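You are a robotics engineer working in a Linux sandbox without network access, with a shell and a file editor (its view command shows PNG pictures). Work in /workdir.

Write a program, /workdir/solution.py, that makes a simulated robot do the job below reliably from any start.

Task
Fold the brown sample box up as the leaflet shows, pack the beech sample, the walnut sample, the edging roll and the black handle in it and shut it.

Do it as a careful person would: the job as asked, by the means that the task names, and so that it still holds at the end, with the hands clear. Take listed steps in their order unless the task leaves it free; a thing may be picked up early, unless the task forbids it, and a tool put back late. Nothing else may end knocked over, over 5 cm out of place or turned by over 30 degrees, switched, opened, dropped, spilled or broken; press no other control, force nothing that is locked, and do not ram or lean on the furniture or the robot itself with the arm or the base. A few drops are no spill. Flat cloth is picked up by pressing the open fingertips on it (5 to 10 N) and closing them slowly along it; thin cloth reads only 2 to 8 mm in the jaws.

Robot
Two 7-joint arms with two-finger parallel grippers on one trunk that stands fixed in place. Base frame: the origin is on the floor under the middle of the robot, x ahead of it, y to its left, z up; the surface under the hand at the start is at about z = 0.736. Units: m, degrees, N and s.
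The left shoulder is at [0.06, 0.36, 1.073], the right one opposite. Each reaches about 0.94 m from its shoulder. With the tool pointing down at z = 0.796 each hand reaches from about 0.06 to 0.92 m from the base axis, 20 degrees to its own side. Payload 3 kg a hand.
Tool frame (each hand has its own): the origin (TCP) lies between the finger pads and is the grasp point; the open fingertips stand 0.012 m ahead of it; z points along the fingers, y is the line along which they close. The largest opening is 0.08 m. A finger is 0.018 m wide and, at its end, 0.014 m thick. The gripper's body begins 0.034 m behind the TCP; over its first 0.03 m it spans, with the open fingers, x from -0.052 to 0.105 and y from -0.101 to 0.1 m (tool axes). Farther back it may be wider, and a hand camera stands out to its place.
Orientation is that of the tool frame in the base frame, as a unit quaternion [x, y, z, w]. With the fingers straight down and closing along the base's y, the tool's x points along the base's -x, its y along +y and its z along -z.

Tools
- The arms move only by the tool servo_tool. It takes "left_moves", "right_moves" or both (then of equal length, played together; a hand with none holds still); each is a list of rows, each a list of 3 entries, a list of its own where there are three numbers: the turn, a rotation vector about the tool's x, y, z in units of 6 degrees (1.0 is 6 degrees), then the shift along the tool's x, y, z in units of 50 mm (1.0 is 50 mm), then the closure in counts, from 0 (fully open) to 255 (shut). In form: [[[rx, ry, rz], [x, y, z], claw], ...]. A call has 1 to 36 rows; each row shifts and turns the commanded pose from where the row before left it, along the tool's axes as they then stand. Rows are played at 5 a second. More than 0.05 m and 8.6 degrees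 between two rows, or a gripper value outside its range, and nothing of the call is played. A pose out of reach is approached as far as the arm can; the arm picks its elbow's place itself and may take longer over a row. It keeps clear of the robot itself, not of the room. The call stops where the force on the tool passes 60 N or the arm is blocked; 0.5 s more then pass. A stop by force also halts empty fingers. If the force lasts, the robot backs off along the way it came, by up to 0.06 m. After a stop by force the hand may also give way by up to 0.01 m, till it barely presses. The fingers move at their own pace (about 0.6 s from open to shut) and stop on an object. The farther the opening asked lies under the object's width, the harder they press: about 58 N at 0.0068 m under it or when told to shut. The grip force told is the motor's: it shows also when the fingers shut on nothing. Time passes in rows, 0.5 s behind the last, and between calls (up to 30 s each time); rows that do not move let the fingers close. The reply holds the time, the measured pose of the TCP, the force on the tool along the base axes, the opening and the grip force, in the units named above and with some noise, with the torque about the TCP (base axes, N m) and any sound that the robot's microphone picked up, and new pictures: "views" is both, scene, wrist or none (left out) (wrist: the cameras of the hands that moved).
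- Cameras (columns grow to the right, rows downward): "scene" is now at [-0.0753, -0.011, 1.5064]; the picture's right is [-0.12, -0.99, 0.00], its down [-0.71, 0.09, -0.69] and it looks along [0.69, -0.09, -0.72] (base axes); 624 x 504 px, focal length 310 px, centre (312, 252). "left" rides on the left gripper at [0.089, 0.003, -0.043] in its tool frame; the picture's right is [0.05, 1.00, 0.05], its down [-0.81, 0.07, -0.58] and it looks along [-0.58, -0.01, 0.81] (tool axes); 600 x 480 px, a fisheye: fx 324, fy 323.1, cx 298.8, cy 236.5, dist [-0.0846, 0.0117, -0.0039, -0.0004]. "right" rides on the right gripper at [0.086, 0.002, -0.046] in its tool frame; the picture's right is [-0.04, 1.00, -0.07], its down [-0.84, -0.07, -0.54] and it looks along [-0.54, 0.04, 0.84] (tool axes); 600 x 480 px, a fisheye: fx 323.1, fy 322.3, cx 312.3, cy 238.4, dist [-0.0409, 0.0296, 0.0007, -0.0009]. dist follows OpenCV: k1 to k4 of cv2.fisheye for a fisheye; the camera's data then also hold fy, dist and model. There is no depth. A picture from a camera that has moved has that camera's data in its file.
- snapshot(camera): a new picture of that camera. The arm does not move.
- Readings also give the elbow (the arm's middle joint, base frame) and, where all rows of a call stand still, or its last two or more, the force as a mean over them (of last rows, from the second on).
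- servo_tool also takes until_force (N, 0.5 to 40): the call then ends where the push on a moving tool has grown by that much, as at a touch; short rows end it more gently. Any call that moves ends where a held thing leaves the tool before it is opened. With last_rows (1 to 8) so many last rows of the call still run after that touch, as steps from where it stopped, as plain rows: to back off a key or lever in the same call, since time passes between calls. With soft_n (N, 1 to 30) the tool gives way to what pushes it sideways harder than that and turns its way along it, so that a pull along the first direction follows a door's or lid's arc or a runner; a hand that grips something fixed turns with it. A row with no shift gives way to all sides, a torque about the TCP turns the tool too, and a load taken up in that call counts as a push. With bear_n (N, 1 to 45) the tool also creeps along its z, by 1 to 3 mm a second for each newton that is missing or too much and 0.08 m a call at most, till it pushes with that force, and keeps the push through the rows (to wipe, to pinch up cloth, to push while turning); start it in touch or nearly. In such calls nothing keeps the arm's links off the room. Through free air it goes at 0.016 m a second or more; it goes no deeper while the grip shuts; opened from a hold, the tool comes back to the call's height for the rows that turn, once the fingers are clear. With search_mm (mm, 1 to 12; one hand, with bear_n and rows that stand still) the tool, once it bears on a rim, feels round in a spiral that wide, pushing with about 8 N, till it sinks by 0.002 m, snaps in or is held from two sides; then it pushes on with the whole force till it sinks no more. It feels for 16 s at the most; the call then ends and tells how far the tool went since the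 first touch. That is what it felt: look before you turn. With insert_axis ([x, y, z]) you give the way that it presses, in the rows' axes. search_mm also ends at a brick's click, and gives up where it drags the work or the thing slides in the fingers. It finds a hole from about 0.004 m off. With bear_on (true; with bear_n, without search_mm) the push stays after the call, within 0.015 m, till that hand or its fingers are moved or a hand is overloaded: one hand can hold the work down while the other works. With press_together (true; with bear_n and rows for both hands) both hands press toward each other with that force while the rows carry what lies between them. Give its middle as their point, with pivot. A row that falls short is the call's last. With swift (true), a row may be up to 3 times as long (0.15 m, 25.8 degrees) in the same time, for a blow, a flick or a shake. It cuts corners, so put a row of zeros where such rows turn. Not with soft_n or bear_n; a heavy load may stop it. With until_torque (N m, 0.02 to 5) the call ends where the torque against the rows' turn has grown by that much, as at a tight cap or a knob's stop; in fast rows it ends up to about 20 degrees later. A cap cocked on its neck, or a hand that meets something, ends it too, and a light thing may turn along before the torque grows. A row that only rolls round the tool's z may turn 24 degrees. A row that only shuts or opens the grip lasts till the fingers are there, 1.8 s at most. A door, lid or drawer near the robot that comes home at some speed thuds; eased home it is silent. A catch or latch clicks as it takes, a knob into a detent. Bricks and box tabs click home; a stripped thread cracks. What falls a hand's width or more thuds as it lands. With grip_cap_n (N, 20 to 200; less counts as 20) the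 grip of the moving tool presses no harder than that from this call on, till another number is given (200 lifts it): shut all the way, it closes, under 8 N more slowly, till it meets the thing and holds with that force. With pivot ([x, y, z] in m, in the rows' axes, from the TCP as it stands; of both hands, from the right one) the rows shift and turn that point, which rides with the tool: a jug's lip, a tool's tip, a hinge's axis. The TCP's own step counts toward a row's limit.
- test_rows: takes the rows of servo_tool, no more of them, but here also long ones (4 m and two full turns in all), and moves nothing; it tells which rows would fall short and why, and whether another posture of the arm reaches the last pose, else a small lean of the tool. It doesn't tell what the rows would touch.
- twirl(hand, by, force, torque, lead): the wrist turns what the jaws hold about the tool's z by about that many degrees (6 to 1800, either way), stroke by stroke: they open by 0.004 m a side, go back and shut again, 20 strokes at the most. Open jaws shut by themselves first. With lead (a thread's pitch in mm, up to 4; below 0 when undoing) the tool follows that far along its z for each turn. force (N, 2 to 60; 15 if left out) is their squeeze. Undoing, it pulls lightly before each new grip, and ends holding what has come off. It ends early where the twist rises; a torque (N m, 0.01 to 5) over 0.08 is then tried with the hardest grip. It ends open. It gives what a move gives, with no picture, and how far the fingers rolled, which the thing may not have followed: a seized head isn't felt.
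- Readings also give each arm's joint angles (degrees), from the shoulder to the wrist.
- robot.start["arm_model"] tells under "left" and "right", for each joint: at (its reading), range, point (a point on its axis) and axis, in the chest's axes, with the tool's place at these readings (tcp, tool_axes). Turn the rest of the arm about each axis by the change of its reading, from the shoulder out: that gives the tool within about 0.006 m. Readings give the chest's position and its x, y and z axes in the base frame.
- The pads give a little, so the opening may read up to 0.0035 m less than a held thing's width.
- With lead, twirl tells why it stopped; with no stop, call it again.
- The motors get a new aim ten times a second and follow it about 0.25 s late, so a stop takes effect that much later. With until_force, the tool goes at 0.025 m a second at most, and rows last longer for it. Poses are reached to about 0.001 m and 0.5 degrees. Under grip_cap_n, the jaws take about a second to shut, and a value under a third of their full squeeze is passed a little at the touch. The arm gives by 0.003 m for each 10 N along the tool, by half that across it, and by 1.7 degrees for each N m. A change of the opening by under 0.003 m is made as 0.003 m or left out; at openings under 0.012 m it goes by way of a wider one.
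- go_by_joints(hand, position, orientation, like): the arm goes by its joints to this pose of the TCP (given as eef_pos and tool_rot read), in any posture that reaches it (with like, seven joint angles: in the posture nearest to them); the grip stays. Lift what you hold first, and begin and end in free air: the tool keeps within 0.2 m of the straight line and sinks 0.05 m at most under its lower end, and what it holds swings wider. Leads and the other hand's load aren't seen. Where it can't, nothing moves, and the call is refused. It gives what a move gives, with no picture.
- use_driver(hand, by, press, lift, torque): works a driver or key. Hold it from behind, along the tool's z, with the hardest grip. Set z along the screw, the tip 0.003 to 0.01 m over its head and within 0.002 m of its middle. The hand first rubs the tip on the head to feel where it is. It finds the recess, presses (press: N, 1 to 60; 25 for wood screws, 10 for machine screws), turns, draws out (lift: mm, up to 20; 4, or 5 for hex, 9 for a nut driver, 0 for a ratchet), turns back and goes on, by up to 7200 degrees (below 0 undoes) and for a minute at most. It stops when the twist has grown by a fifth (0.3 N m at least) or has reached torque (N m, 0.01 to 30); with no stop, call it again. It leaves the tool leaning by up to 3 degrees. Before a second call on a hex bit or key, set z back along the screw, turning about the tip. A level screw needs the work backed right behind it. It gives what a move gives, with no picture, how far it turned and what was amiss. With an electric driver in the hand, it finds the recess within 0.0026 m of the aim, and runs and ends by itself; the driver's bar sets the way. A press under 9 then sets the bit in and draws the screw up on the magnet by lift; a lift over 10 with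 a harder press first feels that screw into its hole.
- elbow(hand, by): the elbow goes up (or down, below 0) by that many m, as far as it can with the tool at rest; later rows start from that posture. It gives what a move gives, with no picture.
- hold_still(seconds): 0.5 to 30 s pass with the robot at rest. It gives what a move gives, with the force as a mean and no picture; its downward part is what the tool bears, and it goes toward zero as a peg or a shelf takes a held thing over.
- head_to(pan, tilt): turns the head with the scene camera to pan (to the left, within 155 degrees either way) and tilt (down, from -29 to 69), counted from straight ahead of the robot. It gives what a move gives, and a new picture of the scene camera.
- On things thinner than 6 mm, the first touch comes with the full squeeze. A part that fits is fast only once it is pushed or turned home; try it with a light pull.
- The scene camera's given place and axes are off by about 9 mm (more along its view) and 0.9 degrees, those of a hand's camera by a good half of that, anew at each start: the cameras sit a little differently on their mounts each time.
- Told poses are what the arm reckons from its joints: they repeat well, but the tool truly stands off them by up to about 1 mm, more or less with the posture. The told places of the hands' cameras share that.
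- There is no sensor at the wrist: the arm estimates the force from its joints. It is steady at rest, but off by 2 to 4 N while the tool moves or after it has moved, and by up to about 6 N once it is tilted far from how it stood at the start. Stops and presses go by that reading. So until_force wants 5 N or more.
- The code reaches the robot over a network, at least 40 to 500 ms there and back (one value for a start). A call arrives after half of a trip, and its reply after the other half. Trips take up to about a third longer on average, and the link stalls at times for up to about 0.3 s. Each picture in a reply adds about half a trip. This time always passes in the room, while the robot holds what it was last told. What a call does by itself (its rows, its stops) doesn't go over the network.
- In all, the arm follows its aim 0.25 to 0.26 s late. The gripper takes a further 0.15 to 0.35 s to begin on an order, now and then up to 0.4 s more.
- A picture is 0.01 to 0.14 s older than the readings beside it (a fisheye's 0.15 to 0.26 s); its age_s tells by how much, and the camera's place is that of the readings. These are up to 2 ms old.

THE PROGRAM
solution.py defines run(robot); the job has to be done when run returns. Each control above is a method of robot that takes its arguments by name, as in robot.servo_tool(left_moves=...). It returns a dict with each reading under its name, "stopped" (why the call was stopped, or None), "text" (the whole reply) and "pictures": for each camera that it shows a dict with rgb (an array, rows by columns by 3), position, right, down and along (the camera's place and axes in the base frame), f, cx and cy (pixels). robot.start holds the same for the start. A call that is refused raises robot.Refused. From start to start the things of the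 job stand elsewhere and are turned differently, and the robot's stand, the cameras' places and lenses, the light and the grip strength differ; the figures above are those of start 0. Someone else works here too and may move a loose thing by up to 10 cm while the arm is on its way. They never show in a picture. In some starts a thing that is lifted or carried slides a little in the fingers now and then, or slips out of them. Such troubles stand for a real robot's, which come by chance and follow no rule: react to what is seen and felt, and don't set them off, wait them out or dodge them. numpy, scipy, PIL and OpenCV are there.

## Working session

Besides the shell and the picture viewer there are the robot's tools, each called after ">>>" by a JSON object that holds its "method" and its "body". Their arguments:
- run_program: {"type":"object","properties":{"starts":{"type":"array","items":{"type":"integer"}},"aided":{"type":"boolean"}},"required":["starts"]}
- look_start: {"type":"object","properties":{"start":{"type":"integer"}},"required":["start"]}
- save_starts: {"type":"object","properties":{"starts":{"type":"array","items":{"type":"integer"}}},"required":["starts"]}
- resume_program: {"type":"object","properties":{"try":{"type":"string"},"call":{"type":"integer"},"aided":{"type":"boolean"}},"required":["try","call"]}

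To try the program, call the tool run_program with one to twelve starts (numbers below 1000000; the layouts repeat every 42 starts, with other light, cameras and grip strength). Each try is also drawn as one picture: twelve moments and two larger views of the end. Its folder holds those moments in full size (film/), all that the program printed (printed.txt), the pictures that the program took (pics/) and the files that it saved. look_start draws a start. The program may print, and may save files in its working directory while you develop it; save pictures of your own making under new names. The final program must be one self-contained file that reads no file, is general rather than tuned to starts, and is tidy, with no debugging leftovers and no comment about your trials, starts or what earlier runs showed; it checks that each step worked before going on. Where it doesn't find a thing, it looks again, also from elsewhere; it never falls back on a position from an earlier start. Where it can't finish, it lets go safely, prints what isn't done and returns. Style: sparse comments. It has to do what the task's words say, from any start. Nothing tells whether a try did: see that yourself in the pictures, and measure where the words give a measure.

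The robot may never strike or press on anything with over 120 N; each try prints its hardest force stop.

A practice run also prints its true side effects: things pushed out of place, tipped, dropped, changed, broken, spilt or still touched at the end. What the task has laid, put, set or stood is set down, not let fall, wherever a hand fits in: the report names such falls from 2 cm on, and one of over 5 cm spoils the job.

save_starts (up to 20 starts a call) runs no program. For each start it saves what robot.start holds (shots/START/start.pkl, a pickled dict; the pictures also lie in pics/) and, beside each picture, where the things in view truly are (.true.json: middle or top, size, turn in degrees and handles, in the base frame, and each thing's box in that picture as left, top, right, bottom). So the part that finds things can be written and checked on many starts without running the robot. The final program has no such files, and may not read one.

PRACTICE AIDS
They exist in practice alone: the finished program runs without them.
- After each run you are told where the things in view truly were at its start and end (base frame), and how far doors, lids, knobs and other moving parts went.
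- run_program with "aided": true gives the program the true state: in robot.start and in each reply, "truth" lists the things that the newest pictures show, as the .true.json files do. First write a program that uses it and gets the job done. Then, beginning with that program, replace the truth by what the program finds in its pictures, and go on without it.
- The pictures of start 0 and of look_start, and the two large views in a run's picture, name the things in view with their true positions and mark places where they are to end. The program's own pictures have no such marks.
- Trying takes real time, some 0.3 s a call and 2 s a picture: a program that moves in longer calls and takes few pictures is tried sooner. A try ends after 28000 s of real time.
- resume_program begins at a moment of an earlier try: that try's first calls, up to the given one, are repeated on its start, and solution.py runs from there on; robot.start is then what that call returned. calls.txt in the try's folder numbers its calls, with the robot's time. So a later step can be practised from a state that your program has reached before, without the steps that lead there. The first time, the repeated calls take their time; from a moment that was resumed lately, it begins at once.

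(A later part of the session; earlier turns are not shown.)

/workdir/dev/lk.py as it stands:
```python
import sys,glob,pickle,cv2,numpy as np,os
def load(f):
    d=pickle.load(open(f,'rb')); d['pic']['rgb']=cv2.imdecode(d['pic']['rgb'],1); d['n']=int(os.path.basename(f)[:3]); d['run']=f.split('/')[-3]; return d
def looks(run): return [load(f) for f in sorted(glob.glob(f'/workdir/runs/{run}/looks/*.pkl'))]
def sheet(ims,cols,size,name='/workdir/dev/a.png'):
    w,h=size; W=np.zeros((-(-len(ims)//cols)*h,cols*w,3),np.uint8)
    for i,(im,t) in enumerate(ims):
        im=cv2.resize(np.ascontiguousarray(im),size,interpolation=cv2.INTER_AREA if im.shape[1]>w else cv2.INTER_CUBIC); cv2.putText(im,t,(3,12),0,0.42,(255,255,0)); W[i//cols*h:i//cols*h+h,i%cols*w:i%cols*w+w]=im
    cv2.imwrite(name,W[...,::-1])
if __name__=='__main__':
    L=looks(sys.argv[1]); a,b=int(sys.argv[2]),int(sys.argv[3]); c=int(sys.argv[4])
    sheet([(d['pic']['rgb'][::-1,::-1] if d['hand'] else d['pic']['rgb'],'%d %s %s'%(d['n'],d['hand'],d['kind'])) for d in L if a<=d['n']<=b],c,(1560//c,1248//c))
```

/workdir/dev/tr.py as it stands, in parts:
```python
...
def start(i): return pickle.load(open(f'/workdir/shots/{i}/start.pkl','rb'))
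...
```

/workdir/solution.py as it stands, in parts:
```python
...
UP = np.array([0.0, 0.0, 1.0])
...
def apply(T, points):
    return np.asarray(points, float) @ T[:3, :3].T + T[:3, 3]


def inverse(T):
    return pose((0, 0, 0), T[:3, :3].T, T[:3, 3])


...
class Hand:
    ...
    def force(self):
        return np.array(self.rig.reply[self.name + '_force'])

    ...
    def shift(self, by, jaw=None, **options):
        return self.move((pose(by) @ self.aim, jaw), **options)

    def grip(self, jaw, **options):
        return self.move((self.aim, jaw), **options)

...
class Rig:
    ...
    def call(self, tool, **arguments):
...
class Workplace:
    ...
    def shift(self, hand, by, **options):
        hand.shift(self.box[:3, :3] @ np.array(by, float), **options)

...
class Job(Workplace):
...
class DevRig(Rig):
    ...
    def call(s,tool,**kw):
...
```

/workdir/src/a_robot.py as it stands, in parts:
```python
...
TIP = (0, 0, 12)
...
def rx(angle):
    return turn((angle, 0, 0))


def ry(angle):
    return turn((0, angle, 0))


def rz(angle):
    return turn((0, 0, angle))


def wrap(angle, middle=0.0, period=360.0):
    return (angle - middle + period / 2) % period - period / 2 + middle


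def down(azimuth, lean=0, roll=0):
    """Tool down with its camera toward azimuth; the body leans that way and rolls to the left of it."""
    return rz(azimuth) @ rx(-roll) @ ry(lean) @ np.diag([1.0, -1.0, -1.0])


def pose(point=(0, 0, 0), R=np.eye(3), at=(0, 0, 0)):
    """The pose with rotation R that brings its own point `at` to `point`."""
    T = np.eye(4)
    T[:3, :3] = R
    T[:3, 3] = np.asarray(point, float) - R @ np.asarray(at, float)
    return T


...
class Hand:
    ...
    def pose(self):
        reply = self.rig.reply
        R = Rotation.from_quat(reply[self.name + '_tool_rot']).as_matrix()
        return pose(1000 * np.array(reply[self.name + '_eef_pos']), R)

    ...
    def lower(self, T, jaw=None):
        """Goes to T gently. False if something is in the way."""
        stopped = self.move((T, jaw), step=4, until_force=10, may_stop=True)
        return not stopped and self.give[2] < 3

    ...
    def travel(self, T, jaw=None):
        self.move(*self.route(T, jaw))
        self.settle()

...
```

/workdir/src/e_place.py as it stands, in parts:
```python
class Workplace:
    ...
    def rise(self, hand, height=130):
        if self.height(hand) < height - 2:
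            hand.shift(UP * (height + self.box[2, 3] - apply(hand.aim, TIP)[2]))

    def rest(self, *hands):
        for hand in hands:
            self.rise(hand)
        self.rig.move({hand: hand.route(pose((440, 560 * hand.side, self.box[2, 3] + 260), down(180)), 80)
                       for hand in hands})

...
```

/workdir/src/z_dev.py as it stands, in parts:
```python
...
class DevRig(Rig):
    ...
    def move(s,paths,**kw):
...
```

View /workdir/dev/a.png

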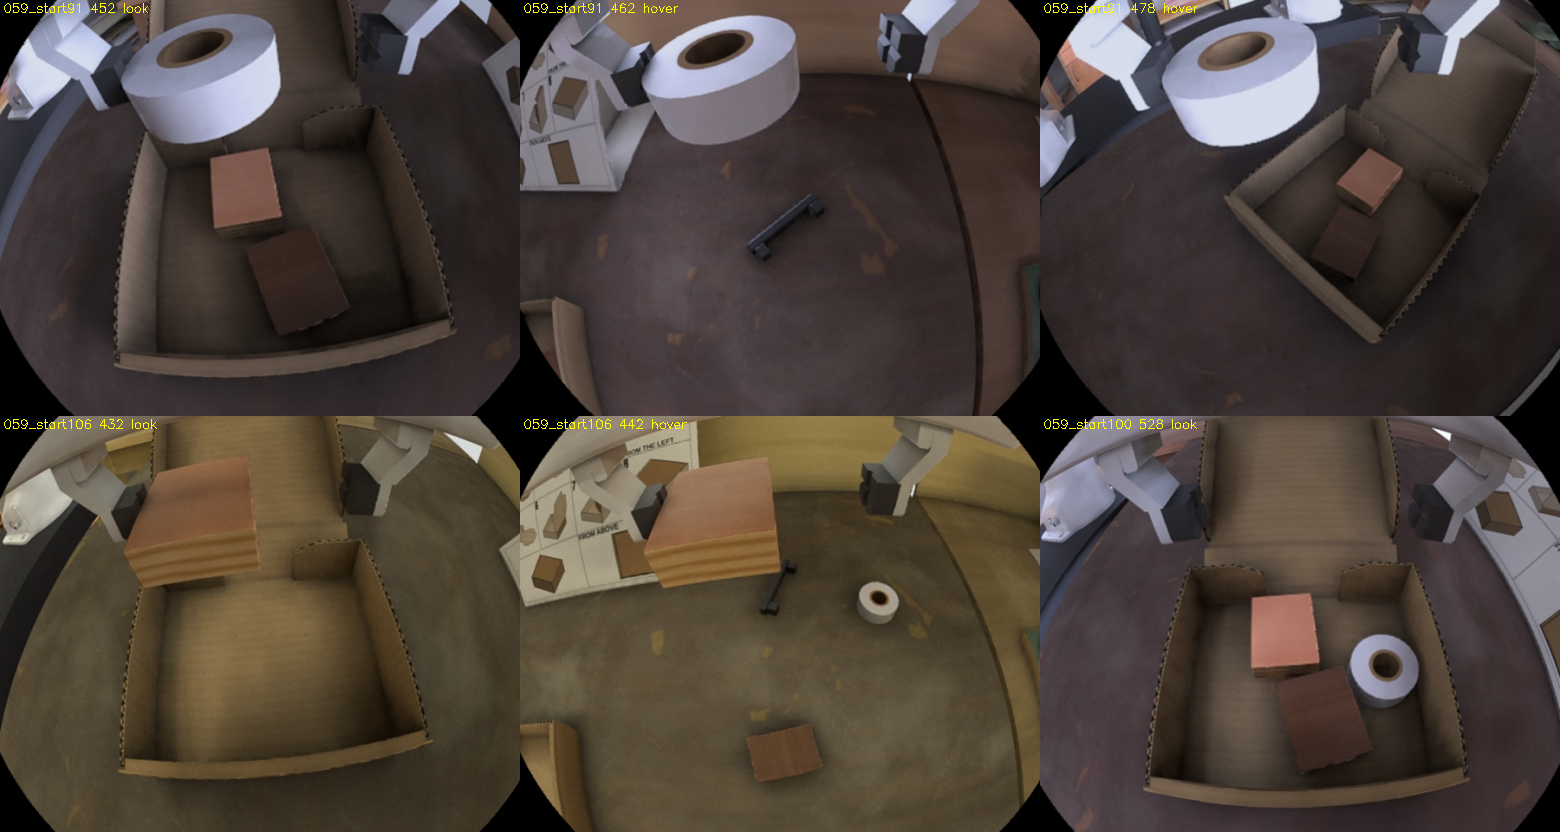

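```bash
cd /workdir; python3 - <<'E'
import sys; sys.path.insert(0,'dev')
from lk import *
ims=[]
for r,n in (('91',452),('106',432),('100',528)):
    d=load(f'runs/059_start{r}/looks/{n}.pkl'); im=d['pic']['rgb'][::-1,::-1]; ims.append(((255*(im[0:170,40:240]/255)**.6).astype(np.uint8),r))
ims.append(((255*(im[0:170,350:550]/255)**.6).astype(np.uint8),r))
sheet(ims,4,(400,340))
E
sed -n 443,452p runs/059_start91/calls.txt; grep -h "pick r:g" runs/059*/trace.txt | awk '{print $3}' | tr '\n' ' '
```

```text
443 988.1 s servo_tool
444 990.1 s servo_tool
445 994.4 s servo_tool
446 996.2 s servo_tool
447 998.3 s servo_tool
448 1000.1 s servo_tool
449 1002.5 s servo_tool
450 1005.0 s servo_tool
451 1006.5 s hold_still
452 1006.9 s snapshot
```

View /workdir/dev/a.png

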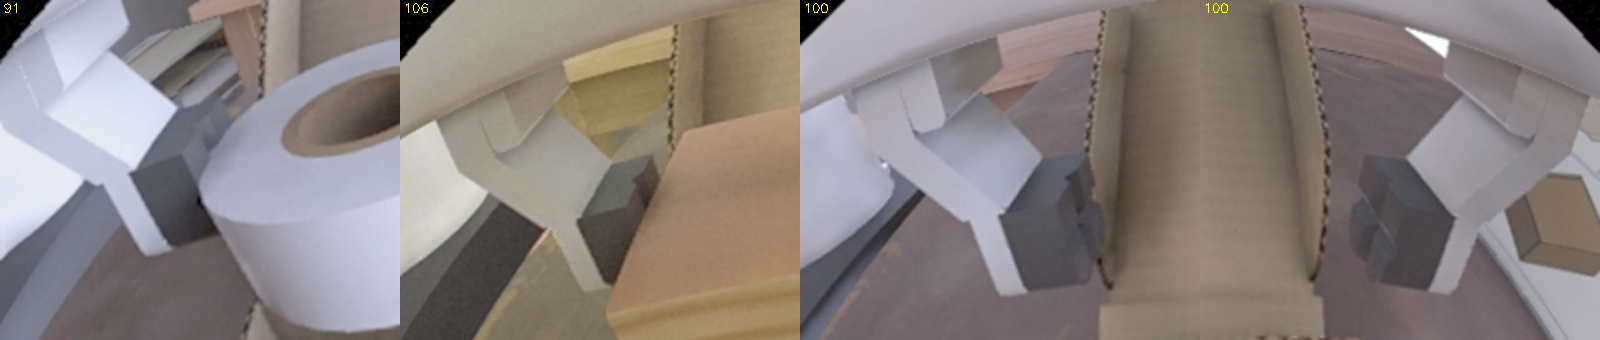

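```bash
cd /workdir; cat > dev/x_head.py <<'E'

class X:
    def __init__(s,robot,name):
        s.job=Job(robot); s.rig=s.job.rig; s.h=s.job.right; s.name=name; s.h.jaw=0 if s.h.gap<50 else s.h.gap; s.T0=s.h.pose; s.p0=None
    def show(s,tag):
        r=s.rig.call('snapshot',camera='right'); t=[t for t in r['truth'] if t['name']==s.name]
        p=apply(inverse(s.T0),1000*np.array(t[0]['centre'])) if t else None
        print('%-12s t%.0f'%(tag,s.rig.reply['time_s']),'item',p is not None and p.round(),t and (t[0]['yaw'],t[0]['tilt']),'tcp',(inverse(s.T0)@s.h.pose)[:3,3].round(1),'gap %.1f'%s.h.gap,'F',s.h.force.round(1))
E
cat > dev/x <<'E'
#!/bin/bash
cd /workdir; cat src/[a-y]_*.py dev/x_head.py - > solution.py; python3 -c "import ast;ast.parse(open('solution.py').read())"
E
chmod +x dev/x; dev/x <<'E'
def run(robot):
    x=X(robot,'edging roll'); h=x.h; x.show('start')
    h.grip(h.gap+9,may_stop=True); print(x.rig.reply['text'][:300]); x.show('open')
    h.grip(68); x.show('open68')
    h.shift(10*UP,step=5); x.show('up10')
    h.shift(-10*UP,step=5); x.show('down')
    h.shift(-4*UP,step=2); x.show('down4')
    h.shift(14*UP,step=5); x.show('up10')
    h.shift(-10*UP,step=5); x.show('down')
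    h.grip(0,grip_cap_n=30,may_stop=True); x.show('shut')
    h.grip(h.gap+9,may_stop=True); x.show('open')
    h.shift(10*UP,step=5); x.show('up10')
E
```

```text
(no output)
```

>>> {"method": "resume_program", "body": {"try": "059_start91", "call": 447, "aided": true}}

```text
start 91: the program ran to its end; ended at 1013 s after 21 calls; force stops 0; side effects: none; picture: runs/060_start91/film.png
truly, at the start (base frame, m): brown sample box middle [0.569, 0.203, 0.751], turned 99.0 degrees; beech sample middle [0.769, -0.117, 0.759], turned -88.0 degrees; brown sample box inside top [0.567, 0.203, 0.752], turned 99.0 degrees; walnut sample middle [0.618, -0.124, 0.759], turned -23.0 degrees; edging roll middle [0.514, -0.207, 0.759], turned 138.0 degrees; black handle middle [0.734, -0.243, 0.756], turned 36.0 degrees; brown sample box back wall middle [0.464, 0.186, 0.751], turned to -0.0 degrees (shut 90.0, open 0.0); brown sample box right back ear middle [0.446, 0.296, 0.751], turned to 0.0 degrees (shut 90.0, open 0.0); brown sample box right side middle [0.551, 0.313, 0.751], turned to 0.0 degrees (shut 90.0, open 0.0); brown sample box lid middle [0.364, 0.17, 0.751], turned to 0.0 degrees (shut 90.0, open 0.0); brown sample box right lid wing middle [0.345, 0.269, 0.751], turned to 0.0 degrees (shut 90.0, open 0.0); brown sample box left back ear middle [0.482, 0.077, 0.751], turned to 0.0 degrees (shut 90.0, open 0.0); brown sample box left side middle [0.587, 0.093, 0.751], turned to 0.0 degrees (shut 90.0, open 0.0); brown sample box front wall middle [0.674, 0.22, 0.751], turned to -0.0 degrees (shut 90.0, open 0.0); brown sample box right front ear middle [0.657, 0.33, 0.751], turned to -0.0 degrees (shut 90.0, open 0.0); brown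 sample box wall top middle [0.701, 0.225, 0.751], turned to -0.0 degrees (shut 90.0, open 0.0)
truly, at the end (base frame, m): brown sample box middle [0.552, 0.072, 0.751], turned 11.0 degrees; beech sample middle [0.529, 0.108, 0.762], turned 15.0 degrees; brown sample box inside top [0.552, 0.073, 0.752], turned 11.0 degrees; walnut sample middle [0.568, 0.045, 0.762], turned 25.0 degrees; edging roll middle [0.597, 0.105, 0.762], turned 115.0 degrees; black handle middle [0.734, -0.243, 0.756], turned 36.0 degrees; brown sample box right side middle [0.638, 0.088, 0.776], turned to 89.2 degrees (shut 90.0, open 0.0); brown sample box right back ear middle [0.596, 0.161, 0.776], turned to 86.7 degrees (shut 90.0, open 0.0); brown sample box back wall middle [0.534, 0.17, 0.767], turned to 41.1 degrees (shut 90.0, open 0.0); brown sample box right front ear middle [0.623, 0.005, 0.776], turned to 89.6 degrees (shut 90.0, open 0.0); brown sample box inner wall middle [0.566, -0.002, 0.776], turned to 88.4 degrees (shut 90.0, open 0.0); brown sample box wall top middle [0.567, -0.005, 0.8], turned to 90.8 degrees (shut 90.0, open 0.0); brown sample box front wall middle [0.567, -0.009, 0.776], turned to 89.4 degrees (shut 90.0, open 0.0); brown sample box left back ear middle [0.48, 0.137, 0.775], turned to 92.1 degrees (shut 90.0, open 0.0); brown sample box left side middle [0.467, 0.056, 0.776], turned to 90.1 degrees (shut 90.0, open 0.0); brown sample box left front ear middle [0.511, -0.016, 0.775], turned to 89.6 degrees (shut 90.0, open 0.0)
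truly, parts that move: brown sample box back wall turns from 90 (shut) to 0 (open) degrees: -0 at the start, -2 to 90.4 on the way, 41.1 at the end; brown sample box right back ear turns from 90 (shut) to 0 (open) degrees: 0 at the start, -53.6 to 156.1 on the way, 86.7 at the end; brown sample box right side turns from 90 (shut) to 0 (open) degrees: 0 at the start, 0 to 153.2 on the way, 89.2 at the end; brown sample box lid turns from 90 (shut) to 0 (open) degrees: 0 at the start, -0.8 to 13.1 on the way, 0.1 at the end; brown sample box right lid wing turns from 90 (shut) to 0 (open) degrees: 0 at the start, 0 to 157.9 on the way, 93.8 at the end; brown sample box left back ear turns from 90 (shut) to 0 (open) degrees: 0 at the start, -60.1 to 156.6 on the way, 92.1 at the end; brown sample box left side turns from 90 (shut) to 0 (open) degrees: 0 at the start, 0 to 155.1 on the way, 90.1 at the end; brown sample box front wall turns from 90 (shut) to 0 (open) degrees: -0 at the start, -1.1 to 91.1 on the way, 89.4 at the end
start        t995 item [ 0. -0.  9.] (116.0, 0) tcp [0. 0. 0.] gap 48.5 F [-1.6  1.   3.3]
time_s: 996.8
left_eef_pos: [0.4396, 0.5597, 1.0099]
left_tool_rot: [-0.001, 1.0, 0.0, 0.0]
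left_force: [0.6, 1.1, -0.3]
left_mean force: [0.54, 1.14, -0.33]
left_wrist_torque: [-0.28, 0.12, 0.05]
left_finger_gap: 0.08
left_finger_force: 0.0
left_joint angles: [-60.7, -18.7, 32.6, 145.4, 12.8, 51.2,
open         t997 item [1. 0. 9.] (116.0, 0) tcp [0.9 0.2 1.1] gap 57.5 F [-1.   1.1  0.8]
open68       t998 item [ 0. -0.  9.] (115.0, 0) tcp [0.9 0.2 1.1] gap 68.5 F [-1.2  1.2  0.8]
up10         t1000 item [-1. -1.  9.] (115.0, 0) tcp [ 0.6  0.2 -9.5] gap 68.5 F [-1.2  1.5 -1.1]
down         t1002 item [-1. -1.  9.] (115.0, 0) tcp [-0.9 -0.5 -5.7] gap 68.8 F [-2.9 -2.2 10.8]
down4        t1003 item [-1. -1.  8.] (116.0, 1) tcp [-2.3 -1.1 -5. ] gap 68.8 F [-3.8 -3.  15.8]
up10         t1005 item [-1. -1.  9.] (116.0, 0) tcp [ 0.9 -0.3 -8.3] gap 68.5 F [-0.5  1.6 -0.9]
down         t1006 item [-1. -1.  9.] (116.0, 0) tcp [ 0.3 -0.2  0.9] gap 68.5 F [-0.8  1.5  0.8]
shut         t1009 item [-0.  1.  9.] (115.0, 0) tcp [ 0.2 -0.3  0.7] gap 48.3 F [-0.7  1.5  0.7]
open         t1011 item [-0.  1.  9.] (115.0, 0) tcp [ 0.2 -0.3  0.7] gap 57.5 F [-0.8  1.5  0.6]
up10         t1012 item [-0.  1.  9.] (115.0, 0) tcp [ 1.1  0.1 -9.5] gap 57.5 F [-0.5  0.3 -0.6]
```

```bash
cd /workdir; dev/x <<'E'
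def run(robot):
    x=X(robot,'edging roll'); h=x.h; x.show('start')
    h.grip(68); x.show('open68')
E
```

```text
(no output)
```

>>> {"method": "resume_program", "body": {"try": "059_start91", "call": 449, "aided": true}}

```text
start 91: the program ran to its end; ended at 1000 s after 3 calls; force stops 0; side effects: none; picture: runs/061_start91/film.png
truly, at the start (base frame, m): brown sample box middle [0.569, 0.203, 0.751], turned 99.0 degrees; beech sample middle [0.769, -0.117, 0.759], turned -88.0 degrees; brown sample box inside top [0.567, 0.203, 0.752], turned 99.0 degrees; walnut sample middle [0.618, -0.124, 0.759], turned -23.0 degrees; edging roll middle [0.514, -0.207, 0.759], turned 138.0 degrees; black handle middle [0.734, -0.243, 0.756], turned 36.0 degrees; brown sample box back wall middle [0.464, 0.186, 0.751], turned to -0.0 degrees (shut 90.0, open 0.0); brown sample box right back ear middle [0.446, 0.296, 0.751], turned to 0.0 degrees (shut 90.0, open 0.0); brown sample box right side middle [0.551, 0.313, 0.751], turned to 0.0 degrees (shut 90.0, open 0.0); brown sample box lid middle [0.364, 0.17, 0.751], turned to 0.0 degrees (shut 90.0, open 0.0); brown sample box right lid wing middle [0.345, 0.269, 0.751], turned to 0.0 degrees (shut 90.0, open 0.0); brown sample box left back ear middle [0.482, 0.077, 0.751], turned to 0.0 degrees (shut 90.0, open 0.0); brown sample box left side middle [0.587, 0.093, 0.751], turned to 0.0 degrees (shut 90.0, open 0.0); brown sample box front wall middle [0.674, 0.22, 0.751], turned to -0.0 degrees (shut 90.0, open 0.0); brown sample box right front ear middle [0.657, 0.33, 0.751], turned to -0.0 degrees (shut 90.0, open 0.0); brown sample box wall top middle [0.701, 0.225, 0.751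], turned to -0.0 degrees (shut 90.0, open 0.0)
truly, at the end (base frame, m): brown sample box middle [0.55, 0.072, 0.751], turned 10.0 degrees; beech sample middle [0.528, 0.108, 0.762], turned 15.0 degrees; brown sample box inside top [0.55, 0.074, 0.752], turned 10.0 degrees; walnut sample middle [0.565, 0.045, 0.762], turned 25.0 degrees; edging roll middle [0.596, 0.104, 0.762], turned 116.0 degrees; black handle middle [0.734, -0.243, 0.756], turned 36.0 degrees; brown sample box right side middle [0.635, 0.088, 0.776], turned to 90.2 degrees (shut 90.0, open 0.0); brown sample box right back ear middle [0.594, 0.159, 0.775], turned to 91.4 degrees (shut 90.0, open 0.0); brown sample box wall top middle [0.564, -0.005, 0.8], turned to 90.8 degrees (shut 90.0, open 0.0); brown sample box back wall middle [0.532, 0.17, 0.767], turned to 41.5 degrees (shut 90.0, open 0.0); brown sample box inner wall middle [0.563, -0.002, 0.776], turned to 88.4 degrees (shut 90.0, open 0.0); brown sample box front wall middle [0.565, -0.009, 0.776], turned to 89.4 degrees (shut 90.0, open 0.0); brown sample box right lid wing middle [0.599, 0.249, 0.851], turned to 93.8 degrees (shut 90.0, open 0.0); brown sample box left back ear middle [0.478, 0.137, 0.775], turned to 92.2 degrees (shut 90.0, open 0.0); brown sample box lid middle [0.518, 0.245, 0.834], turned to 0.1 degrees (shut 90.0, open 0.0); brown sample box left side middle [0.465, 0.056, 0.776], turned to 90.1 degrees (shut 90.0, open 0.0)
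truly, parts that move: brown sample box back wall turns from 90 (shut) to 0 (open) degrees: -0 at the start, -0 to 41.5 on the way, 41.5 at the end; brown sample box right back ear turns from 90 (shut) to 0 (open) degrees: 0 at the start, 0 to 91.4 on the way, 91.4 at the end; brown sample box right side turns from 90 (shut) to 0 (open) degrees: 0 at the start, 0 to 90.2 on the way, 90.2 at the end; brown sample box lid turns from 90 (shut) to 0 (open) degrees: 0 at the start, 0 to 0.1 on the way, 0.1 at the end; brown sample box right lid wing turns from 90 (shut) to 0 (open) degrees: 0 at the start, 0 to 93.8 on the way, 93.8 at the end; brown sample box left back ear turns from 90 (shut) to 0 (open) degrees: 0 at the start, 0 to 92.2 on the way, 92.2 at the end; brown sample box left side turns from 90 (shut) to 0 (open) degrees: 0 at the start, 0 to 90.1 on the way, 90.1 at the end; brown sample box front wall turns from 90 (shut) to 0 (open) degrees: -0 at the start, -0 to 89.4 on the way, 89.4 at the end
start        t998 item [ 0.  1. 99.] (116.0, 0) tcp [0. 0. 0.] gap 57.5 F [-1.8  0.4 -0.4]
open68       t1000 item [ 0.  1. 99.] (116.0, 0) tcp [-0.   0.2  0.3] gap 68.5 F [-1.6  0.5 -0.8]
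```

```bash
cd /workdir; dev/x <<'E'
def run(robot):
    j=Job(robot); rig=j.rig; h=j.right
    def log(*a):
        with open('log.txt','a') as f: print(*a,file=f)
    def tr(n):
        t=[t for t in rig.reply.get('truth') or [] if t['name']==n] or [t for t in rig.call('snapshot',camera='right')['truth'] if t['name']==n]
        return t[0]
    T0={t['name']:t for t in robot.start['truth']}; z=1000*T0['brown sample box']['foot_top_z'][0]; j.box=pose((0,0,z)); j.rest(j.left)
    rng=np.random.default_rng(1)
    for n in ('beech sample','edging roll','walnut sample'):
        t=T0[n]; out=''
        for k in range(14):
            c=1000*np.array(t['centre']); az=wrap(t['yaw']+90,200,180)
            T=pose((c[0],c[1],z+6.5),down(az),TIP)
            if k==0: h.travel(pose(80*UP)@T,70); rig.call('snapshot',camera='right')
            h.move((pose(20*UP)@T,70)); h.lower(T); h.grip(0,grip_cap_n=30,may_stop=True)
            T=pose((*(np.array(T0[n]['centre'][:2])*1000-c[:2]+rng.uniform(-8,8,2)),0))@T
            if h.move((pose(30*UP)@T,None),(pose(10*UP)@T,None),step=12,may_stop=True): out+='s'; h.grip(70); t=tr(n); continue
            h.lower(pose(-rng.uniform(0,2)*UP)@T); h.grip(h.gap+9,may_stop=True); h.shift(15*UP); t=tr(n)
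            up=1000*t['centre'][2]-z-9
            out+='.' if up<5 else 'X'
            if up>5:
                log(n,k,'stuck',rig.reply['time_s'],round(up)); h.shift(-15*UP,step=5); h.shift(-4*UP,step=2); h.shift(19*UP); t=tr(n); log(' after press',round(1000*t['centre'][2]-z-9))
        log(n,out); j.rise(h)
E
```

```text
(no output)
```

>>> {"method": "run_program", "body": {"starts": [91,100,106], "aided": true}}

```text
start 91: the program ran to its end; ended at 488 s after 306 calls; force stops 0; side effects: none; picture: runs/062_start91/film.png
truly, at the start (base frame, m): brown sample box middle [0.569, 0.203, 0.751], turned 99.0 degrees; beech sample middle [0.769, -0.117, 0.759], turned -88.0 degrees; brown sample box inside top [0.567, 0.203, 0.752], turned 99.0 degrees; walnut sample middle [0.618, -0.124, 0.759], turned -23.0 degrees; edging roll middle [0.514, -0.207, 0.759], turned 138.0 degrees; black handle middle [0.734, -0.243, 0.756], turned 36.0 degrees; brown sample box back wall middle [0.464, 0.186, 0.751], turned to -0.0 degrees (shut 90.0, open 0.0); brown sample box right back ear middle [0.446, 0.296, 0.751], turned to 0.0 degrees (shut 90.0, open 0.0); brown sample box right side middle [0.551, 0.313, 0.751], turned to 0.0 degrees (shut 90.0, open 0.0); brown sample box lid middle [0.364, 0.17, 0.751], turned to 0.0 degrees (shut 90.0, open 0.0); brown sample box right lid wing middle [0.345, 0.269, 0.751], turned to 0.0 degrees (shut 90.0, open 0.0); brown sample box left back ear middle [0.482, 0.077, 0.751], turned to 0.0 degrees (shut 90.0, open 0.0); brown sample box left side middle [0.587, 0.093, 0.751], turned to 0.0 degrees (shut 90.0, open 0.0); brown sample box front wall middle [0.674, 0.22, 0.751], turned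 to -0.0 degrees (shut 90.0, open 0.0); brown sample box right front ear middle [0.657, 0.33, 0.751], turned to -0.0 degrees (shut 90.0, open 0.0); brown sample box wall top middle [0.701, 0.225, 0.751], turned to -0.0 degrees (shut 90.0, open 0.0)
truly, at the end (base frame, m): brown sample box middle [0.569, 0.203, 0.751], turned 99.0 degrees; beech sample middle [0.762, -0.114, 0.759], turned -88.0 degrees; brown sample box inside top [0.567, 0.203, 0.752], turned 99.0 degrees; walnut sample middle [0.616, -0.125, 0.759], turned -23.0 degrees; edging roll middle [0.511, -0.203, 0.759], turned 136.0 degrees; black handle middle [0.734, -0.243, 0.756], turned 36.0 degrees; brown sample box left side middle [0.587, 0.093, 0.751], turned to 0.0 degrees (shut 90.0, open 0.0); brown sample box left back ear middle [0.482, 0.077, 0.751], turned to 0.0 degrees (shut 90.0, open 0.0); brown sample box left front ear middle [0.693, 0.111, 0.751], turned to -0.0 degrees (shut 90.0, open 0.0); brown sample box left lid wing middle [0.377, 0.07, 0.751], turned to 0.0 degrees (shut 90.0, open 0.0); brown sample box right back ear middle [0.446, 0.296, 0.751], turned to 0.0 degrees (shut 90.0, open 0.0); brown sample box back wall middle [0.464, 0.186, 0.751], turned to -0.0 degrees (shut 90.0, open 0.0); brown sample box right side middle [0.551, 0.313, 0.751], turned to 0.0 degrees (shut 90.0, open 0.0); brown sample box front wall middle [0.674, 0.22, 0.751], turned to -0.0 degrees (shut 90.0, open 0.0); brown sample box wall top middle [0.701, 0.225, 0.751], turned to -0.0 degrees (shut 90.0, open 0.0); brown sample box inner wall middle [0.728, 0.229, 0.751], turned to 0.0 degrees (shut 90.0, open 0.0)
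truly, parts that move: brown sample box back wall turns from 90 (shut) to 0 (open) degrees: -0 at the start, -0 to -0 on the way, -0 at the end; brown sample box right back ear turns from 90 (shut) to 0 (open) degrees: 0 at the start, 0 to 0 on the way, 0 at the end; brown sample box right side turns from 90 (shut) to 0 (open) degrees: 0 at the start, 0 to 0 on the way, 0 at the end; brown sample box lid turns from 90 (shut) to 0 (open) degrees: 0 at the start, 0 to 0 on the way, 0 at the end; brown sample box right lid wing turns from 90 (shut) to 0 (open) degrees: 0 at the start, 0 to 0 on the way, 0 at the end; brown sample box left back ear turns from 90 (shut) to 0 (open) degrees: 0 at the start, 0 to 0 on the way, 0 at the end; brown sample box left side turns from 90 (shut) to 0 (open) degrees: 0 at the start, 0 to 0 on the way, 0 at the end; brown sample box front wall turns from 90 (shut) to 0 (open) degrees: -0 at the start, -0 to -0 on the way, -0 at the end

start 100: the program ran to its end; ended at 492 s after 312 calls; force stops 0; side effects: none; picture: runs/062_start100/film.png
truly, at the start (base frame, m): brown sample box middle [0.492, 0.124, 0.749], turned 27.0 degrees; beech sample middle [0.697, 0.025, 0.756], turned 32.0 degrees; brown sample box inside top [0.491, 0.125, 0.75], turned 27.0 degrees; walnut sample middle [0.664, -0.277, 0.756], turned -54.0 degrees; edging roll middle [0.606, -0.137, 0.757], turned -47.0 degrees; black handle middle [0.756, -0.198, 0.753], turned 3.0 degrees; aerial coupler middle [0.573, -0.556, 0.766], turned -84.0 degrees; brown sample box right side middle [0.591, 0.174, 0.749], turned to 0.0 degrees (shut 90.0, open 0.0); large grommet cover middle [0.644, -0.56, 0.765], turned -84.0 degrees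; brown sample box right back ear middle [0.542, 0.268, 0.749], turned to 0.0 degrees (shut 90.0, open 0.0); leaflet middle [0.873, 0.24, 0.88], turned -78.0 degrees; brown sample box right front ear middle [0.64, 0.079, 0.749], turned to -0.0 degrees (shut 90.0, open 0.0); large grommet middle [0.728, -0.551, 0.762], turned -84.0 degrees; brown sample box back wall middle [0.443, 0.218, 0.749], turned to -0.0 degrees (shut 90.0, open 0.0); brown sample box right lid wing middle [0.485, 0.357, 0.749], turned to 0.0 degrees (shut 90.0, open 0.0); brown sample box front wall middle [0.54, 0.029, 0.749], turned to -0.0 degrees (shut 90.0, open 0.0)
truly, at the end (base frame, m): brown sample box middle [0.492, 0.124, 0.749], turned 27.0 degrees; beech sample middle [0.691, 0.028, 0.756], turned 33.0 degrees; brown sample box inside top [0.491, 0.125, 0.75], turned 27.0 degrees; walnut sample middle [0.662, -0.279, 0.756], turned -54.0 degrees; edging roll middle [0.603, -0.132, 0.757], turned -47.0 degrees; black handle middle [0.756, -0.198, 0.753], turned 3.0 degrees; large grommet middle [0.728, -0.551, 0.762], turned -84.0 degrees; large grommet cover middle [0.644, -0.56, 0.765], turned -84.0 degrees; brown sample box inner wall middle [0.566, -0.02, 0.749], turned to 0.0 degrees (shut 90.0, open 0.0); brown sample box lid flap middle [0.353, 0.394, 0.749], turned to 0.0 degrees (shut 90.0, open 0.0); brown sample box right lid wing middle [0.485, 0.357, 0.749], turned to 0.0 degrees (shut 90.0, open 0.0); brown sample box wall top middle [0.553, 0.004, 0.749], turned to -0.0 degrees (shut 90.0, open 0.0); brown sample box front wall middle [0.54, 0.029, 0.749], turned to -0.0 degrees (shut 90.0, open 0.0); brown sample box lid middle [0.397, 0.308, 0.749], turned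 to 0.0 degrees (shut 90.0, open 0.0); brown sample box left front ear middle [0.442, -0.023, 0.749], turned to -0.0 degrees (shut 90.0, open 0.0); brown sample box right front ear middle [0.64, 0.079, 0.749], turned to -0.0 degrees (shut 90.0, open 0.0)
truly, parts that move: brown sample box right side turns from 90 (shut) to 0 (open) degrees: 0 at the start, 0 to 0 on the way, 0 at the end; brown sample box right back ear turns from 90 (shut) to 0 (open) degrees: 0 at the start, 0 to 0 on the way, 0 at the end; brown sample box right front ear turns from 90 (shut) to 0 (open) degrees: -0 at the start, -0 to -0 on the way, -0 at the end; brown sample box back wall turns from 90 (shut) to 0 (open) degrees: -0 at the start, -0 to -0 on the way, -0 at the end; brown sample box right lid wing turns from 90 (shut) to 0 (open) degrees: 0 at the start, 0 to 0 on the way, 0 at the end; brown sample box front wall turns from 90 (shut) to 0 (open) degrees: -0 at the start, -0 to -0 on the way, -0 at the end; brown sample box lid flap turns from 90 (shut) to 0 (open) degrees: 0 at the start, 0 to 0 on the way, 0 at the end; brown sample box lid turns from 90 (shut) to 0 (open) degrees: 0 at the start, 0 to 0 on the way, 0 at the end

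start 106: the program ran to its end; ended at 520 s after 321 calls; force stops 0; side effects: none; picture: runs/062_start106/film.png
truly, at the start (base frame, m): brown sample box middle [0.682, 0.057, 0.75], turned 9.0 degrees; beech sample middle [0.715, -0.166, 0.758], turned -117.0 degrees; brown sample box inside top [0.682, 0.059, 0.752], turned 9.0 degrees; walnut sample middle [0.63, -0.242, 0.758], turned -172.0 degrees; edging roll middle [0.784, -0.365, 0.758], turned 155.0 degrees; black handle middle [0.822, -0.254, 0.755], turned 66.0 degrees; brown sample box left side middle [0.572, 0.04, 0.75], turned to 0.0 degrees (shut 90.0, open 0.0); brown sample box left back ear middle [0.556, 0.144, 0.75], turned to 0.0 degrees (shut 90.0, open 0.0); brown sample box left front ear middle [0.589, -0.067, 0.75], turned to -0.0 degrees (shut 90.0, open 0.0); aerial coupler middle [0.516, -0.613, 0.767], turned -92.0 degrees; brown sample box left lid wing middle [0.549, 0.249, 0.75], turned to 0.0 degrees (shut 90.0, open 0.0); large grommet cover middle [0.586, -0.627, 0.766], turned -92.0 degrees; brown sample box back wall middle [0.665, 0.162, 0.75], turned to -0.0 degrees (shut 90.0, open 0.0); brown sample box front wall middle [0.699, -0.048, 0.75], turned to -0.0 degrees (shut 90.0, open 0.0); large grommet middle [0.671, -0.631, 0.763], turned -92.0 degrees; brown sample box lid middle [0.649, 0.262, 0.75], turned to 0.0 degrees (shut 90.0, open 0.0)
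truly, at the end (base frame, m): brown sample box middle [0.682, 0.057, 0.75], turned 9.0 degrees; beech sample middle [0.708, -0.164, 0.758], turned -117.0 degrees; brown sample box inside top [0.682, 0.059, 0.752], turned 9.0 degrees; walnut sample middle [0.629, -0.243, 0.758], turned -171.0 degrees; edging roll middle [0.78, -0.36, 0.758], turned 155.0 degrees; black handle middle [0.822, -0.254, 0.755], turned 66.0 degrees; brown sample box inner wall middle [0.707, -0.102, 0.75], turned to 0.0 degrees (shut 90.0, open 0.0); brown sample box left front ear middle [0.589, -0.067, 0.75], turned to -0.0 degrees (shut 90.0, open 0.0); brown sample box wall top middle [0.703, -0.075, 0.75], turned to -0.0 degrees (shut 90.0, open 0.0); brown sample box front wall middle [0.699, -0.048, 0.75], turned to 0.0 degrees (shut 90.0, open 0.0); brown sample box right front ear middle [0.808, -0.031, 0.75], turned to -0.0 degrees (shut 90.0, open 0.0); brown sample box left side middle [0.572, 0.04, 0.75], turned to 0.0 degrees (shut 90.0, open 0.0); brown sample box lid flap middle [0.634, 0.357, 0.75], turned to 0.0 degrees (shut 90.0, open 0.0); brown sample box right side middle [0.792, 0.075, 0.75], turned to -0.0 degrees (shut 90.0, open 0.0); large grommet cover middle [0.586, -0.627, 0.766], turned -92.0 degrees; aerial coupler middle [0.516, -0.613, 0.767], turned -92.0 degrees
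truly, parts that move: brown sample box left side turns from 90 (shut) to 0 (open) degrees: 0 at the start, 0 to 0 on the way, 0 at the end; brown sample box left back ear turns from 90 (shut) to 0 (open) degrees: 0 at the start, 0 to 0 on the way, 0 at the end; brown sample box left front ear turns from 90 (shut) to 0 (open) degrees: -0 at the start, -0 to -0 on the way, -0 at the end; brown sample box left lid wing turns from 90 (shut) to 0 (open) degrees: 0 at the start, 0 to 0 on the way, 0 at the end; brown sample box back wall turns from 90 (shut) to 0 (open) degrees: -0 at the start, -0 to -0 on the way, -0 at the end; brown sample box front wall turns from 90 (shut) to 0 (open) degrees: -0 at the start, -0 to -0 on the way, 0 at the end; brown sample box lid turns from 90 (shut) to 0 (open) degrees: 0 at the start, 0 to 0 on the way, 0 at the end; brown sample box lid flap turns from 90 (shut) to 0 (open) degrees: 0 at the start, 0 to 0 on the way, 0 at the end
```

```bash
cd /workdir; tail -n 20 runs/062*/log.txt
```

```text
==> runs/062_start100/log.txt <==
beech sample ..............
edging roll ..............
walnut sample 6 stuck 403.5 14
 after press 0
walnut sample 12 stuck 474.2 15
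 after press 0
walnut sample ......X.....X.

==> runs/062_start106/log.txt <==
beech sample ..............
edging roll ..............
walnut sample 5 stuck 409.0 15
 after press 15
walnut sample 6 stuck 423.7 13
 after press 0
walnut sample 8 stuck 450.5 14
 after press 15
walnut sample 9 stuck 465.8 14
 after press 0
walnut sample 10 stuck 480.7 15
 after press 0
walnut sample .....XX.XXX...

==> runs/062_start91/log.txt <==
beech sample ..............
edging roll ..............
walnut sample ..............
```

```bash
cd /workdir; cat > dev/x_cling.py <<'E'
def run(robot):
    j=Job(robot); rig=j.rig; h=j.right
    def log(*a):
        with open('log.txt','a') as f: print(*a,file=f)
    def tr(n):
        t=[t for t in rig.reply.get('truth') or [] if t['name']==n] or [t for t in rig.call('snapshot',camera='right')['truth'] if t['name']==n]
        return t[0]
    T0={t['name']:t for t in robot.start['truth']}; z=1000*T0['brown sample box']['foot_top_z'][0]; j.box=pose((0,0,z)); j.rest(j.left)
    rng=np.random.default_rng(int(z*100)); m=0
    for n,N in (('walnut sample',60),('beech sample',40),('edging roll',40)):
        t=T0[n]; log('#',n,t['size'])
        for k in range(N):
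            hh=rng.choice([2.5,4.5,6.5,8.5,10.5]); cap=int(rng.choice([20,30,45])); press=rng.choice([-1.5,0.5,2])
            c=1000*np.array(t['centre']); az=wrap(t['yaw']+90,200,180)
            T=pose((c[0],c[1],z+hh),down(az),TIP)
            if k==0: h.travel(pose(80*UP)@T,70); rig.call('snapshot',camera='right')
            h.move((pose(20*UP)@T,70),(pose(20*UP)@T,70),(T,70),step=10); h.grip(0,grip_cap_n=cap,may_stop=True); g=h.gap
            T=pose((*(np.array(T0[n]['centre'][:2])*1000+rng.uniform(-8,8,2)),z+hh),down(wrap(T0[n]['yaw']+90,200,180)),TIP)
            if h.move((pose(12*UP)@T,None),(pose(-press*UP)@T,None),step=8,may_stop=True): h.grip(70); t=tr(n); continue
            h.grip(h.gap+9,may_stop=True); T=h.aim; U=pose(15*UP)@T; h.move((U,None)); t=tr(n)
            up=lambda:1000*tr(n)['centre'][2]-z-9>5
            stuck=up(); out=''
            while up() and len(out)<60:
                m+=1; kind=('lean','peel+','peel-','twist')[m%4]; p=apply(T,TIP)
                R=dict(lean=ry(12),twist=rz(15)).get(kind,rx(8 if kind=='peel+' else -8))
                h.move((T,None),(pose(p+UP*(kind!='twist'),T[:3,:3]@R,TIP),None),(T,None),(U,None),step=6,swing=4,may_stop=True); out+=' %s:%s'%(kind,'no' if up() else 'ok')
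            t=tr(n); log(n[:2],k,hh,cap,press,'%.1f'%g,'%.0f'%rig.reply['time_s'],int(stuck),out)
        j.rise(h)
E
dev/x < dev/x_cling.py
```

```text
(no output)
```

>>> {"method": "run_program", "body": {"starts": [100,106], "aided": true}}

```text
start 100: the program ran to its end; ended at 1164 s after 719 calls; force stops 0; side effects: none; picture: runs/063_start100/film.png
truly, at the start (base frame, m): brown sample box middle [0.492, 0.124, 0.749], turned 27.0 degrees; beech sample middle [0.697, 0.025, 0.756], turned 32.0 degrees; brown sample box inside top [0.491, 0.125, 0.75], turned 27.0 degrees; walnut sample middle [0.664, -0.277, 0.756], turned -54.0 degrees; edging roll middle [0.606, -0.137, 0.757], turned -47.0 degrees; black handle middle [0.756, -0.198, 0.753], turned 3.0 degrees; aerial coupler middle [0.573, -0.556, 0.766], turned -84.0 degrees; brown sample box right side middle [0.591, 0.174, 0.749], turned to 0.0 degrees (shut 90.0, open 0.0); large grommet cover middle [0.644, -0.56, 0.765], turned -84.0 degrees; brown sample box right back ear middle [0.542, 0.268, 0.749], turned to 0.0 degrees (shut 90.0, open 0.0); leaflet middle [0.873, 0.24, 0.88], turned -78.0 degrees; brown sample box right front ear middle [0.64, 0.079, 0.749], turned to -0.0 degrees (shut 90.0, open 0.0); large grommet middle [0.728, -0.551, 0.762], turned -84.0 degrees; brown sample box back wall middle [0.443, 0.218, 0.749], turned to -0.0 degrees (shut 90.0, open 0.0); brown sample box right lid wing middle [0.485, 0.357, 0.749], turned to 0.0 degrees (shut 90.0, open 0.0); brown sample box front wall middle [0.54, 0.029, 0.749], turned to -0.0 degrees (shut 90.0, open 0.0)
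truly, at the end (base frame, m): brown sample box middle [0.492, 0.124, 0.749], turned 27.0 degrees; beech sample middle [0.692, 0.033, 0.756], turned 32.0 degrees; brown sample box inside top [0.491, 0.125, 0.75], turned 27.0 degrees; walnut sample middle [0.669, -0.279, 0.756], turned -54.0 degrees; edging roll middle [0.608, -0.139, 0.757], turned -47.0 degrees; black handle middle [0.756, -0.198, 0.753], turned 3.0 degrees; brown sample box inner wall middle [0.566, -0.02, 0.749], turned to 0.0 degrees (shut 90.0, open 0.0); brown sample box wall top middle [0.553, 0.004, 0.749], turned to -0.0 degrees (shut 90.0, open 0.0); brown sample box front wall middle [0.54, 0.029, 0.749], turned to -0.0 degrees (shut 90.0, open 0.0); brown sample box left front ear middle [0.442, -0.023, 0.749], turned to -0.0 degrees (shut 90.0, open 0.0); brown sample box right front ear middle [0.64, 0.079, 0.749], turned to -0.0 degrees (shut 90.0, open 0.0); brown sample box lid flap middle [0.353, 0.394, 0.749], turned to 0.0 degrees (shut 90.0, open 0.0); brown sample box right lid wing middle [0.485, 0.357, 0.749], turned to 0.0 degrees (shut 90.0, open 0.0); brown sample box left side middle [0.393, 0.073, 0.749], turned to 0.0 degrees (shut 90.0, open 0.0); brown sample box right side middle [0.591, 0.174, 0.749], turned to 0.0 degrees (shut 90.0, open 0.0); brown sample box lid middle [0.397, 0.308, 0.749], turned to 0.0 degrees (shut 90.0, open 0.0)
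truly, parts that move: brown sample box right side turns from 90 (shut) to 0 (open) degrees: 0 at the start, 0 to 0 on the way, 0 at the end; brown sample box right back ear turns from 90 (shut) to 0 (open) degrees: 0 at the start, 0 to 0 on the way, 0 at the end; brown sample box right front ear turns from 90 (shut) to 0 (open) degrees: -0 at the start, -0 to -0 on the way, -0 at the end; brown sample box back wall turns from 90 (shut) to 0 (open) degrees: -0 at the start, -0 to -0 on the way, -0 at the end; brown sample box right lid wing turns from 90 (shut) to 0 (open) degrees: 0 at the start, 0 to 0 on the way, 0 at the end; brown sample box front wall turns from 90 (shut) to 0 (open) degrees: -0 at the start, -0 to -0 on the way, -0 at the end; brown sample box lid flap turns from 90 (shut) to 0 (open) degrees: 0 at the start, 0 to 0 on the way, 0 at the end; brown sample box lid turns from 90 (shut) to 0 (open) degrees: 0 at the start, 0 to 0 on the way, 0 at the end

start 106: the program ran to its end; ended at 1195 s after 717 calls; force stops 0; side effects: none; picture: runs/063_start106/film.png
truly, at the start (base frame, m): brown sample box middle [0.682, 0.057, 0.75], turned 9.0 degrees; beech sample middle [0.715, -0.166, 0.758], turned -117.0 degrees; brown sample box inside top [0.682, 0.059, 0.752], turned 9.0 degrees; walnut sample middle [0.63, -0.242, 0.758], turned -172.0 degrees; edging roll middle [0.784, -0.365, 0.758], turned 155.0 degrees; black handle middle [0.822, -0.254, 0.755], turned 66.0 degrees; brown sample box left side middle [0.572, 0.04, 0.75], turned to 0.0 degrees (shut 90.0, open 0.0); brown sample box left back ear middle [0.556, 0.144, 0.75], turned to 0.0 degrees (shut 90.0, open 0.0); brown sample box left front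 ear middle [0.589, -0.067, 0.75], turned to -0.0 degrees (shut 90.0, open 0.0); aerial coupler middle [0.516, -0.613, 0.767], turned -92.0 degrees; brown sample box left lid wing middle [0.549, 0.249, 0.75], turned to 0.0 degrees (shut 90.0, open 0.0); large grommet cover middle [0.586, -0.627, 0.766], turned -92.0 degrees; brown sample box back wall middle [0.665, 0.162, 0.75], turned to -0.0 degrees (shut 90.0, open 0.0); brown sample box front wall middle [0.699, -0.048, 0.75], turned to -0.0 degrees (shut 90.0, open 0.0); large grommet middle [0.671, -0.631, 0.763], turned -92.0 degrees; brown sample box lid middle [0.649, 0.262, 0.75], turned to 0.0 degrees (shut 90.0, open 0.0)
truly, at the end (base frame, m): brown sample box middle [0.682, 0.057, 0.75], turned 9.0 degrees; beech sample middle [0.713, -0.168, 0.758], turned -117.0 degrees; brown sample box inside top [0.682, 0.058, 0.752], turned 9.0 degrees; walnut sample middle [0.623, -0.238, 0.758], turned -172.0 degrees; edging roll middle [0.788, -0.361, 0.758], turned 155.0 degrees; black handle middle [0.822, -0.254, 0.755], turned 66.0 degrees; brown sample box inner wall middle [0.707, -0.103, 0.75], turned to 0.0 degrees (shut 90.0, open 0.0); large grommet middle [0.671, -0.631, 0.763], turned -92.0 degrees; brown sample box wall top middle [0.703, -0.076, 0.75], turned to -0.0 degrees (shut 90.0, open 0.0); brown sample box front wall middle [0.699, -0.048, 0.75], turned to 0.0 degrees (shut 90.0, open 0.0); large grommet cover middle [0.586, -0.627, 0.766], turned -92.0 degrees; brown sample box right front ear middle [0.808, -0.032, 0.75], turned to 0.0 degrees (shut 90.0, open 0.0); brown sample box lid flap middle [0.634, 0.357, 0.75], turned to 0.0 degrees (shut 90.0, open 0.0); brown sample box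 left front ear middle [0.589, -0.067, 0.75], turned to 0.0 degrees (shut 90.0, open 0.0); aerial coupler middle [0.516, -0.613, 0.767], turned -92.0 degrees; brown sample box left lid wing middle [0.549, 0.249, 0.75], turned to 0.0 degrees (shut 90.0, open 0.0)
truly, parts that move: brown sample box left side turns from 90 (shut) to 0 (open) degrees: 0 at the start, 0 to 0 on the way, 0 at the end; brown sample box left back ear turns from 90 (shut) to 0 (open) degrees: 0 at the start, 0 to 0 on the way, 0 at the end; brown sample box left front ear turns from 90 (shut) to 0 (open) degrees: -0 at the start, -0 to -0 on the way, 0 at the end; brown sample box left lid wing turns from 90 (shut) to 0 (open) degrees: 0 at the start, 0 to 0 on the way, 0 at the end; brown sample box back wall turns from 90 (shut) to 0 (open) degrees: -0 at the start, -0 to -0 on the way, -0 at the end; brown sample box front wall turns from 90 (shut) to 0 (open) degrees: -0 at the start, -0 to -0 on the way, 0 at the end; brown sample box lid turns from 90 (shut) to 0 (open) degrees: 0 at the start, 0 to 0 on the way, 0 at the end; brown sample box lid flap turns from 90 (shut) to 0 (open) degrees: 0 at the start, 0 to 0 on the way, 0 at the end
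```

```bash
cd /workdir; for f in runs/063*/log.txt; do echo $f; wc -l < $f; awk '$1=="#" || $8==1' $f; done
```

```text
runs/063_start100/log.txt
143
# walnut sample [0.046, 0.061, 0.019]
# beech sample [0.046, 0.061, 0.019]
# edging roll [0.05, 0.05, 0.019]
ed 2 6.5 45 0.5 48.8 869 1  peel+:no peel-:no twist:no lean:ok
ed 6 6.5 30 2.0 49.0 904 1  peel+:no peel-:ok
runs/063_start106/log.txt
143
# walnut sample [0.043, 0.057, 0.019]
wa 37 10.5 45 2.0 41.8 326 1  peel+:ok
# beech sample [0.043, 0.057, 0.019]
be 26 10.5 30 2.0 41.8 742 1  peel-:ok
# edging roll [0.047, 0.047, 0.018]
ed 33 2.5 20 0.5 46.6 1145 1  twist:no lean:ok
```

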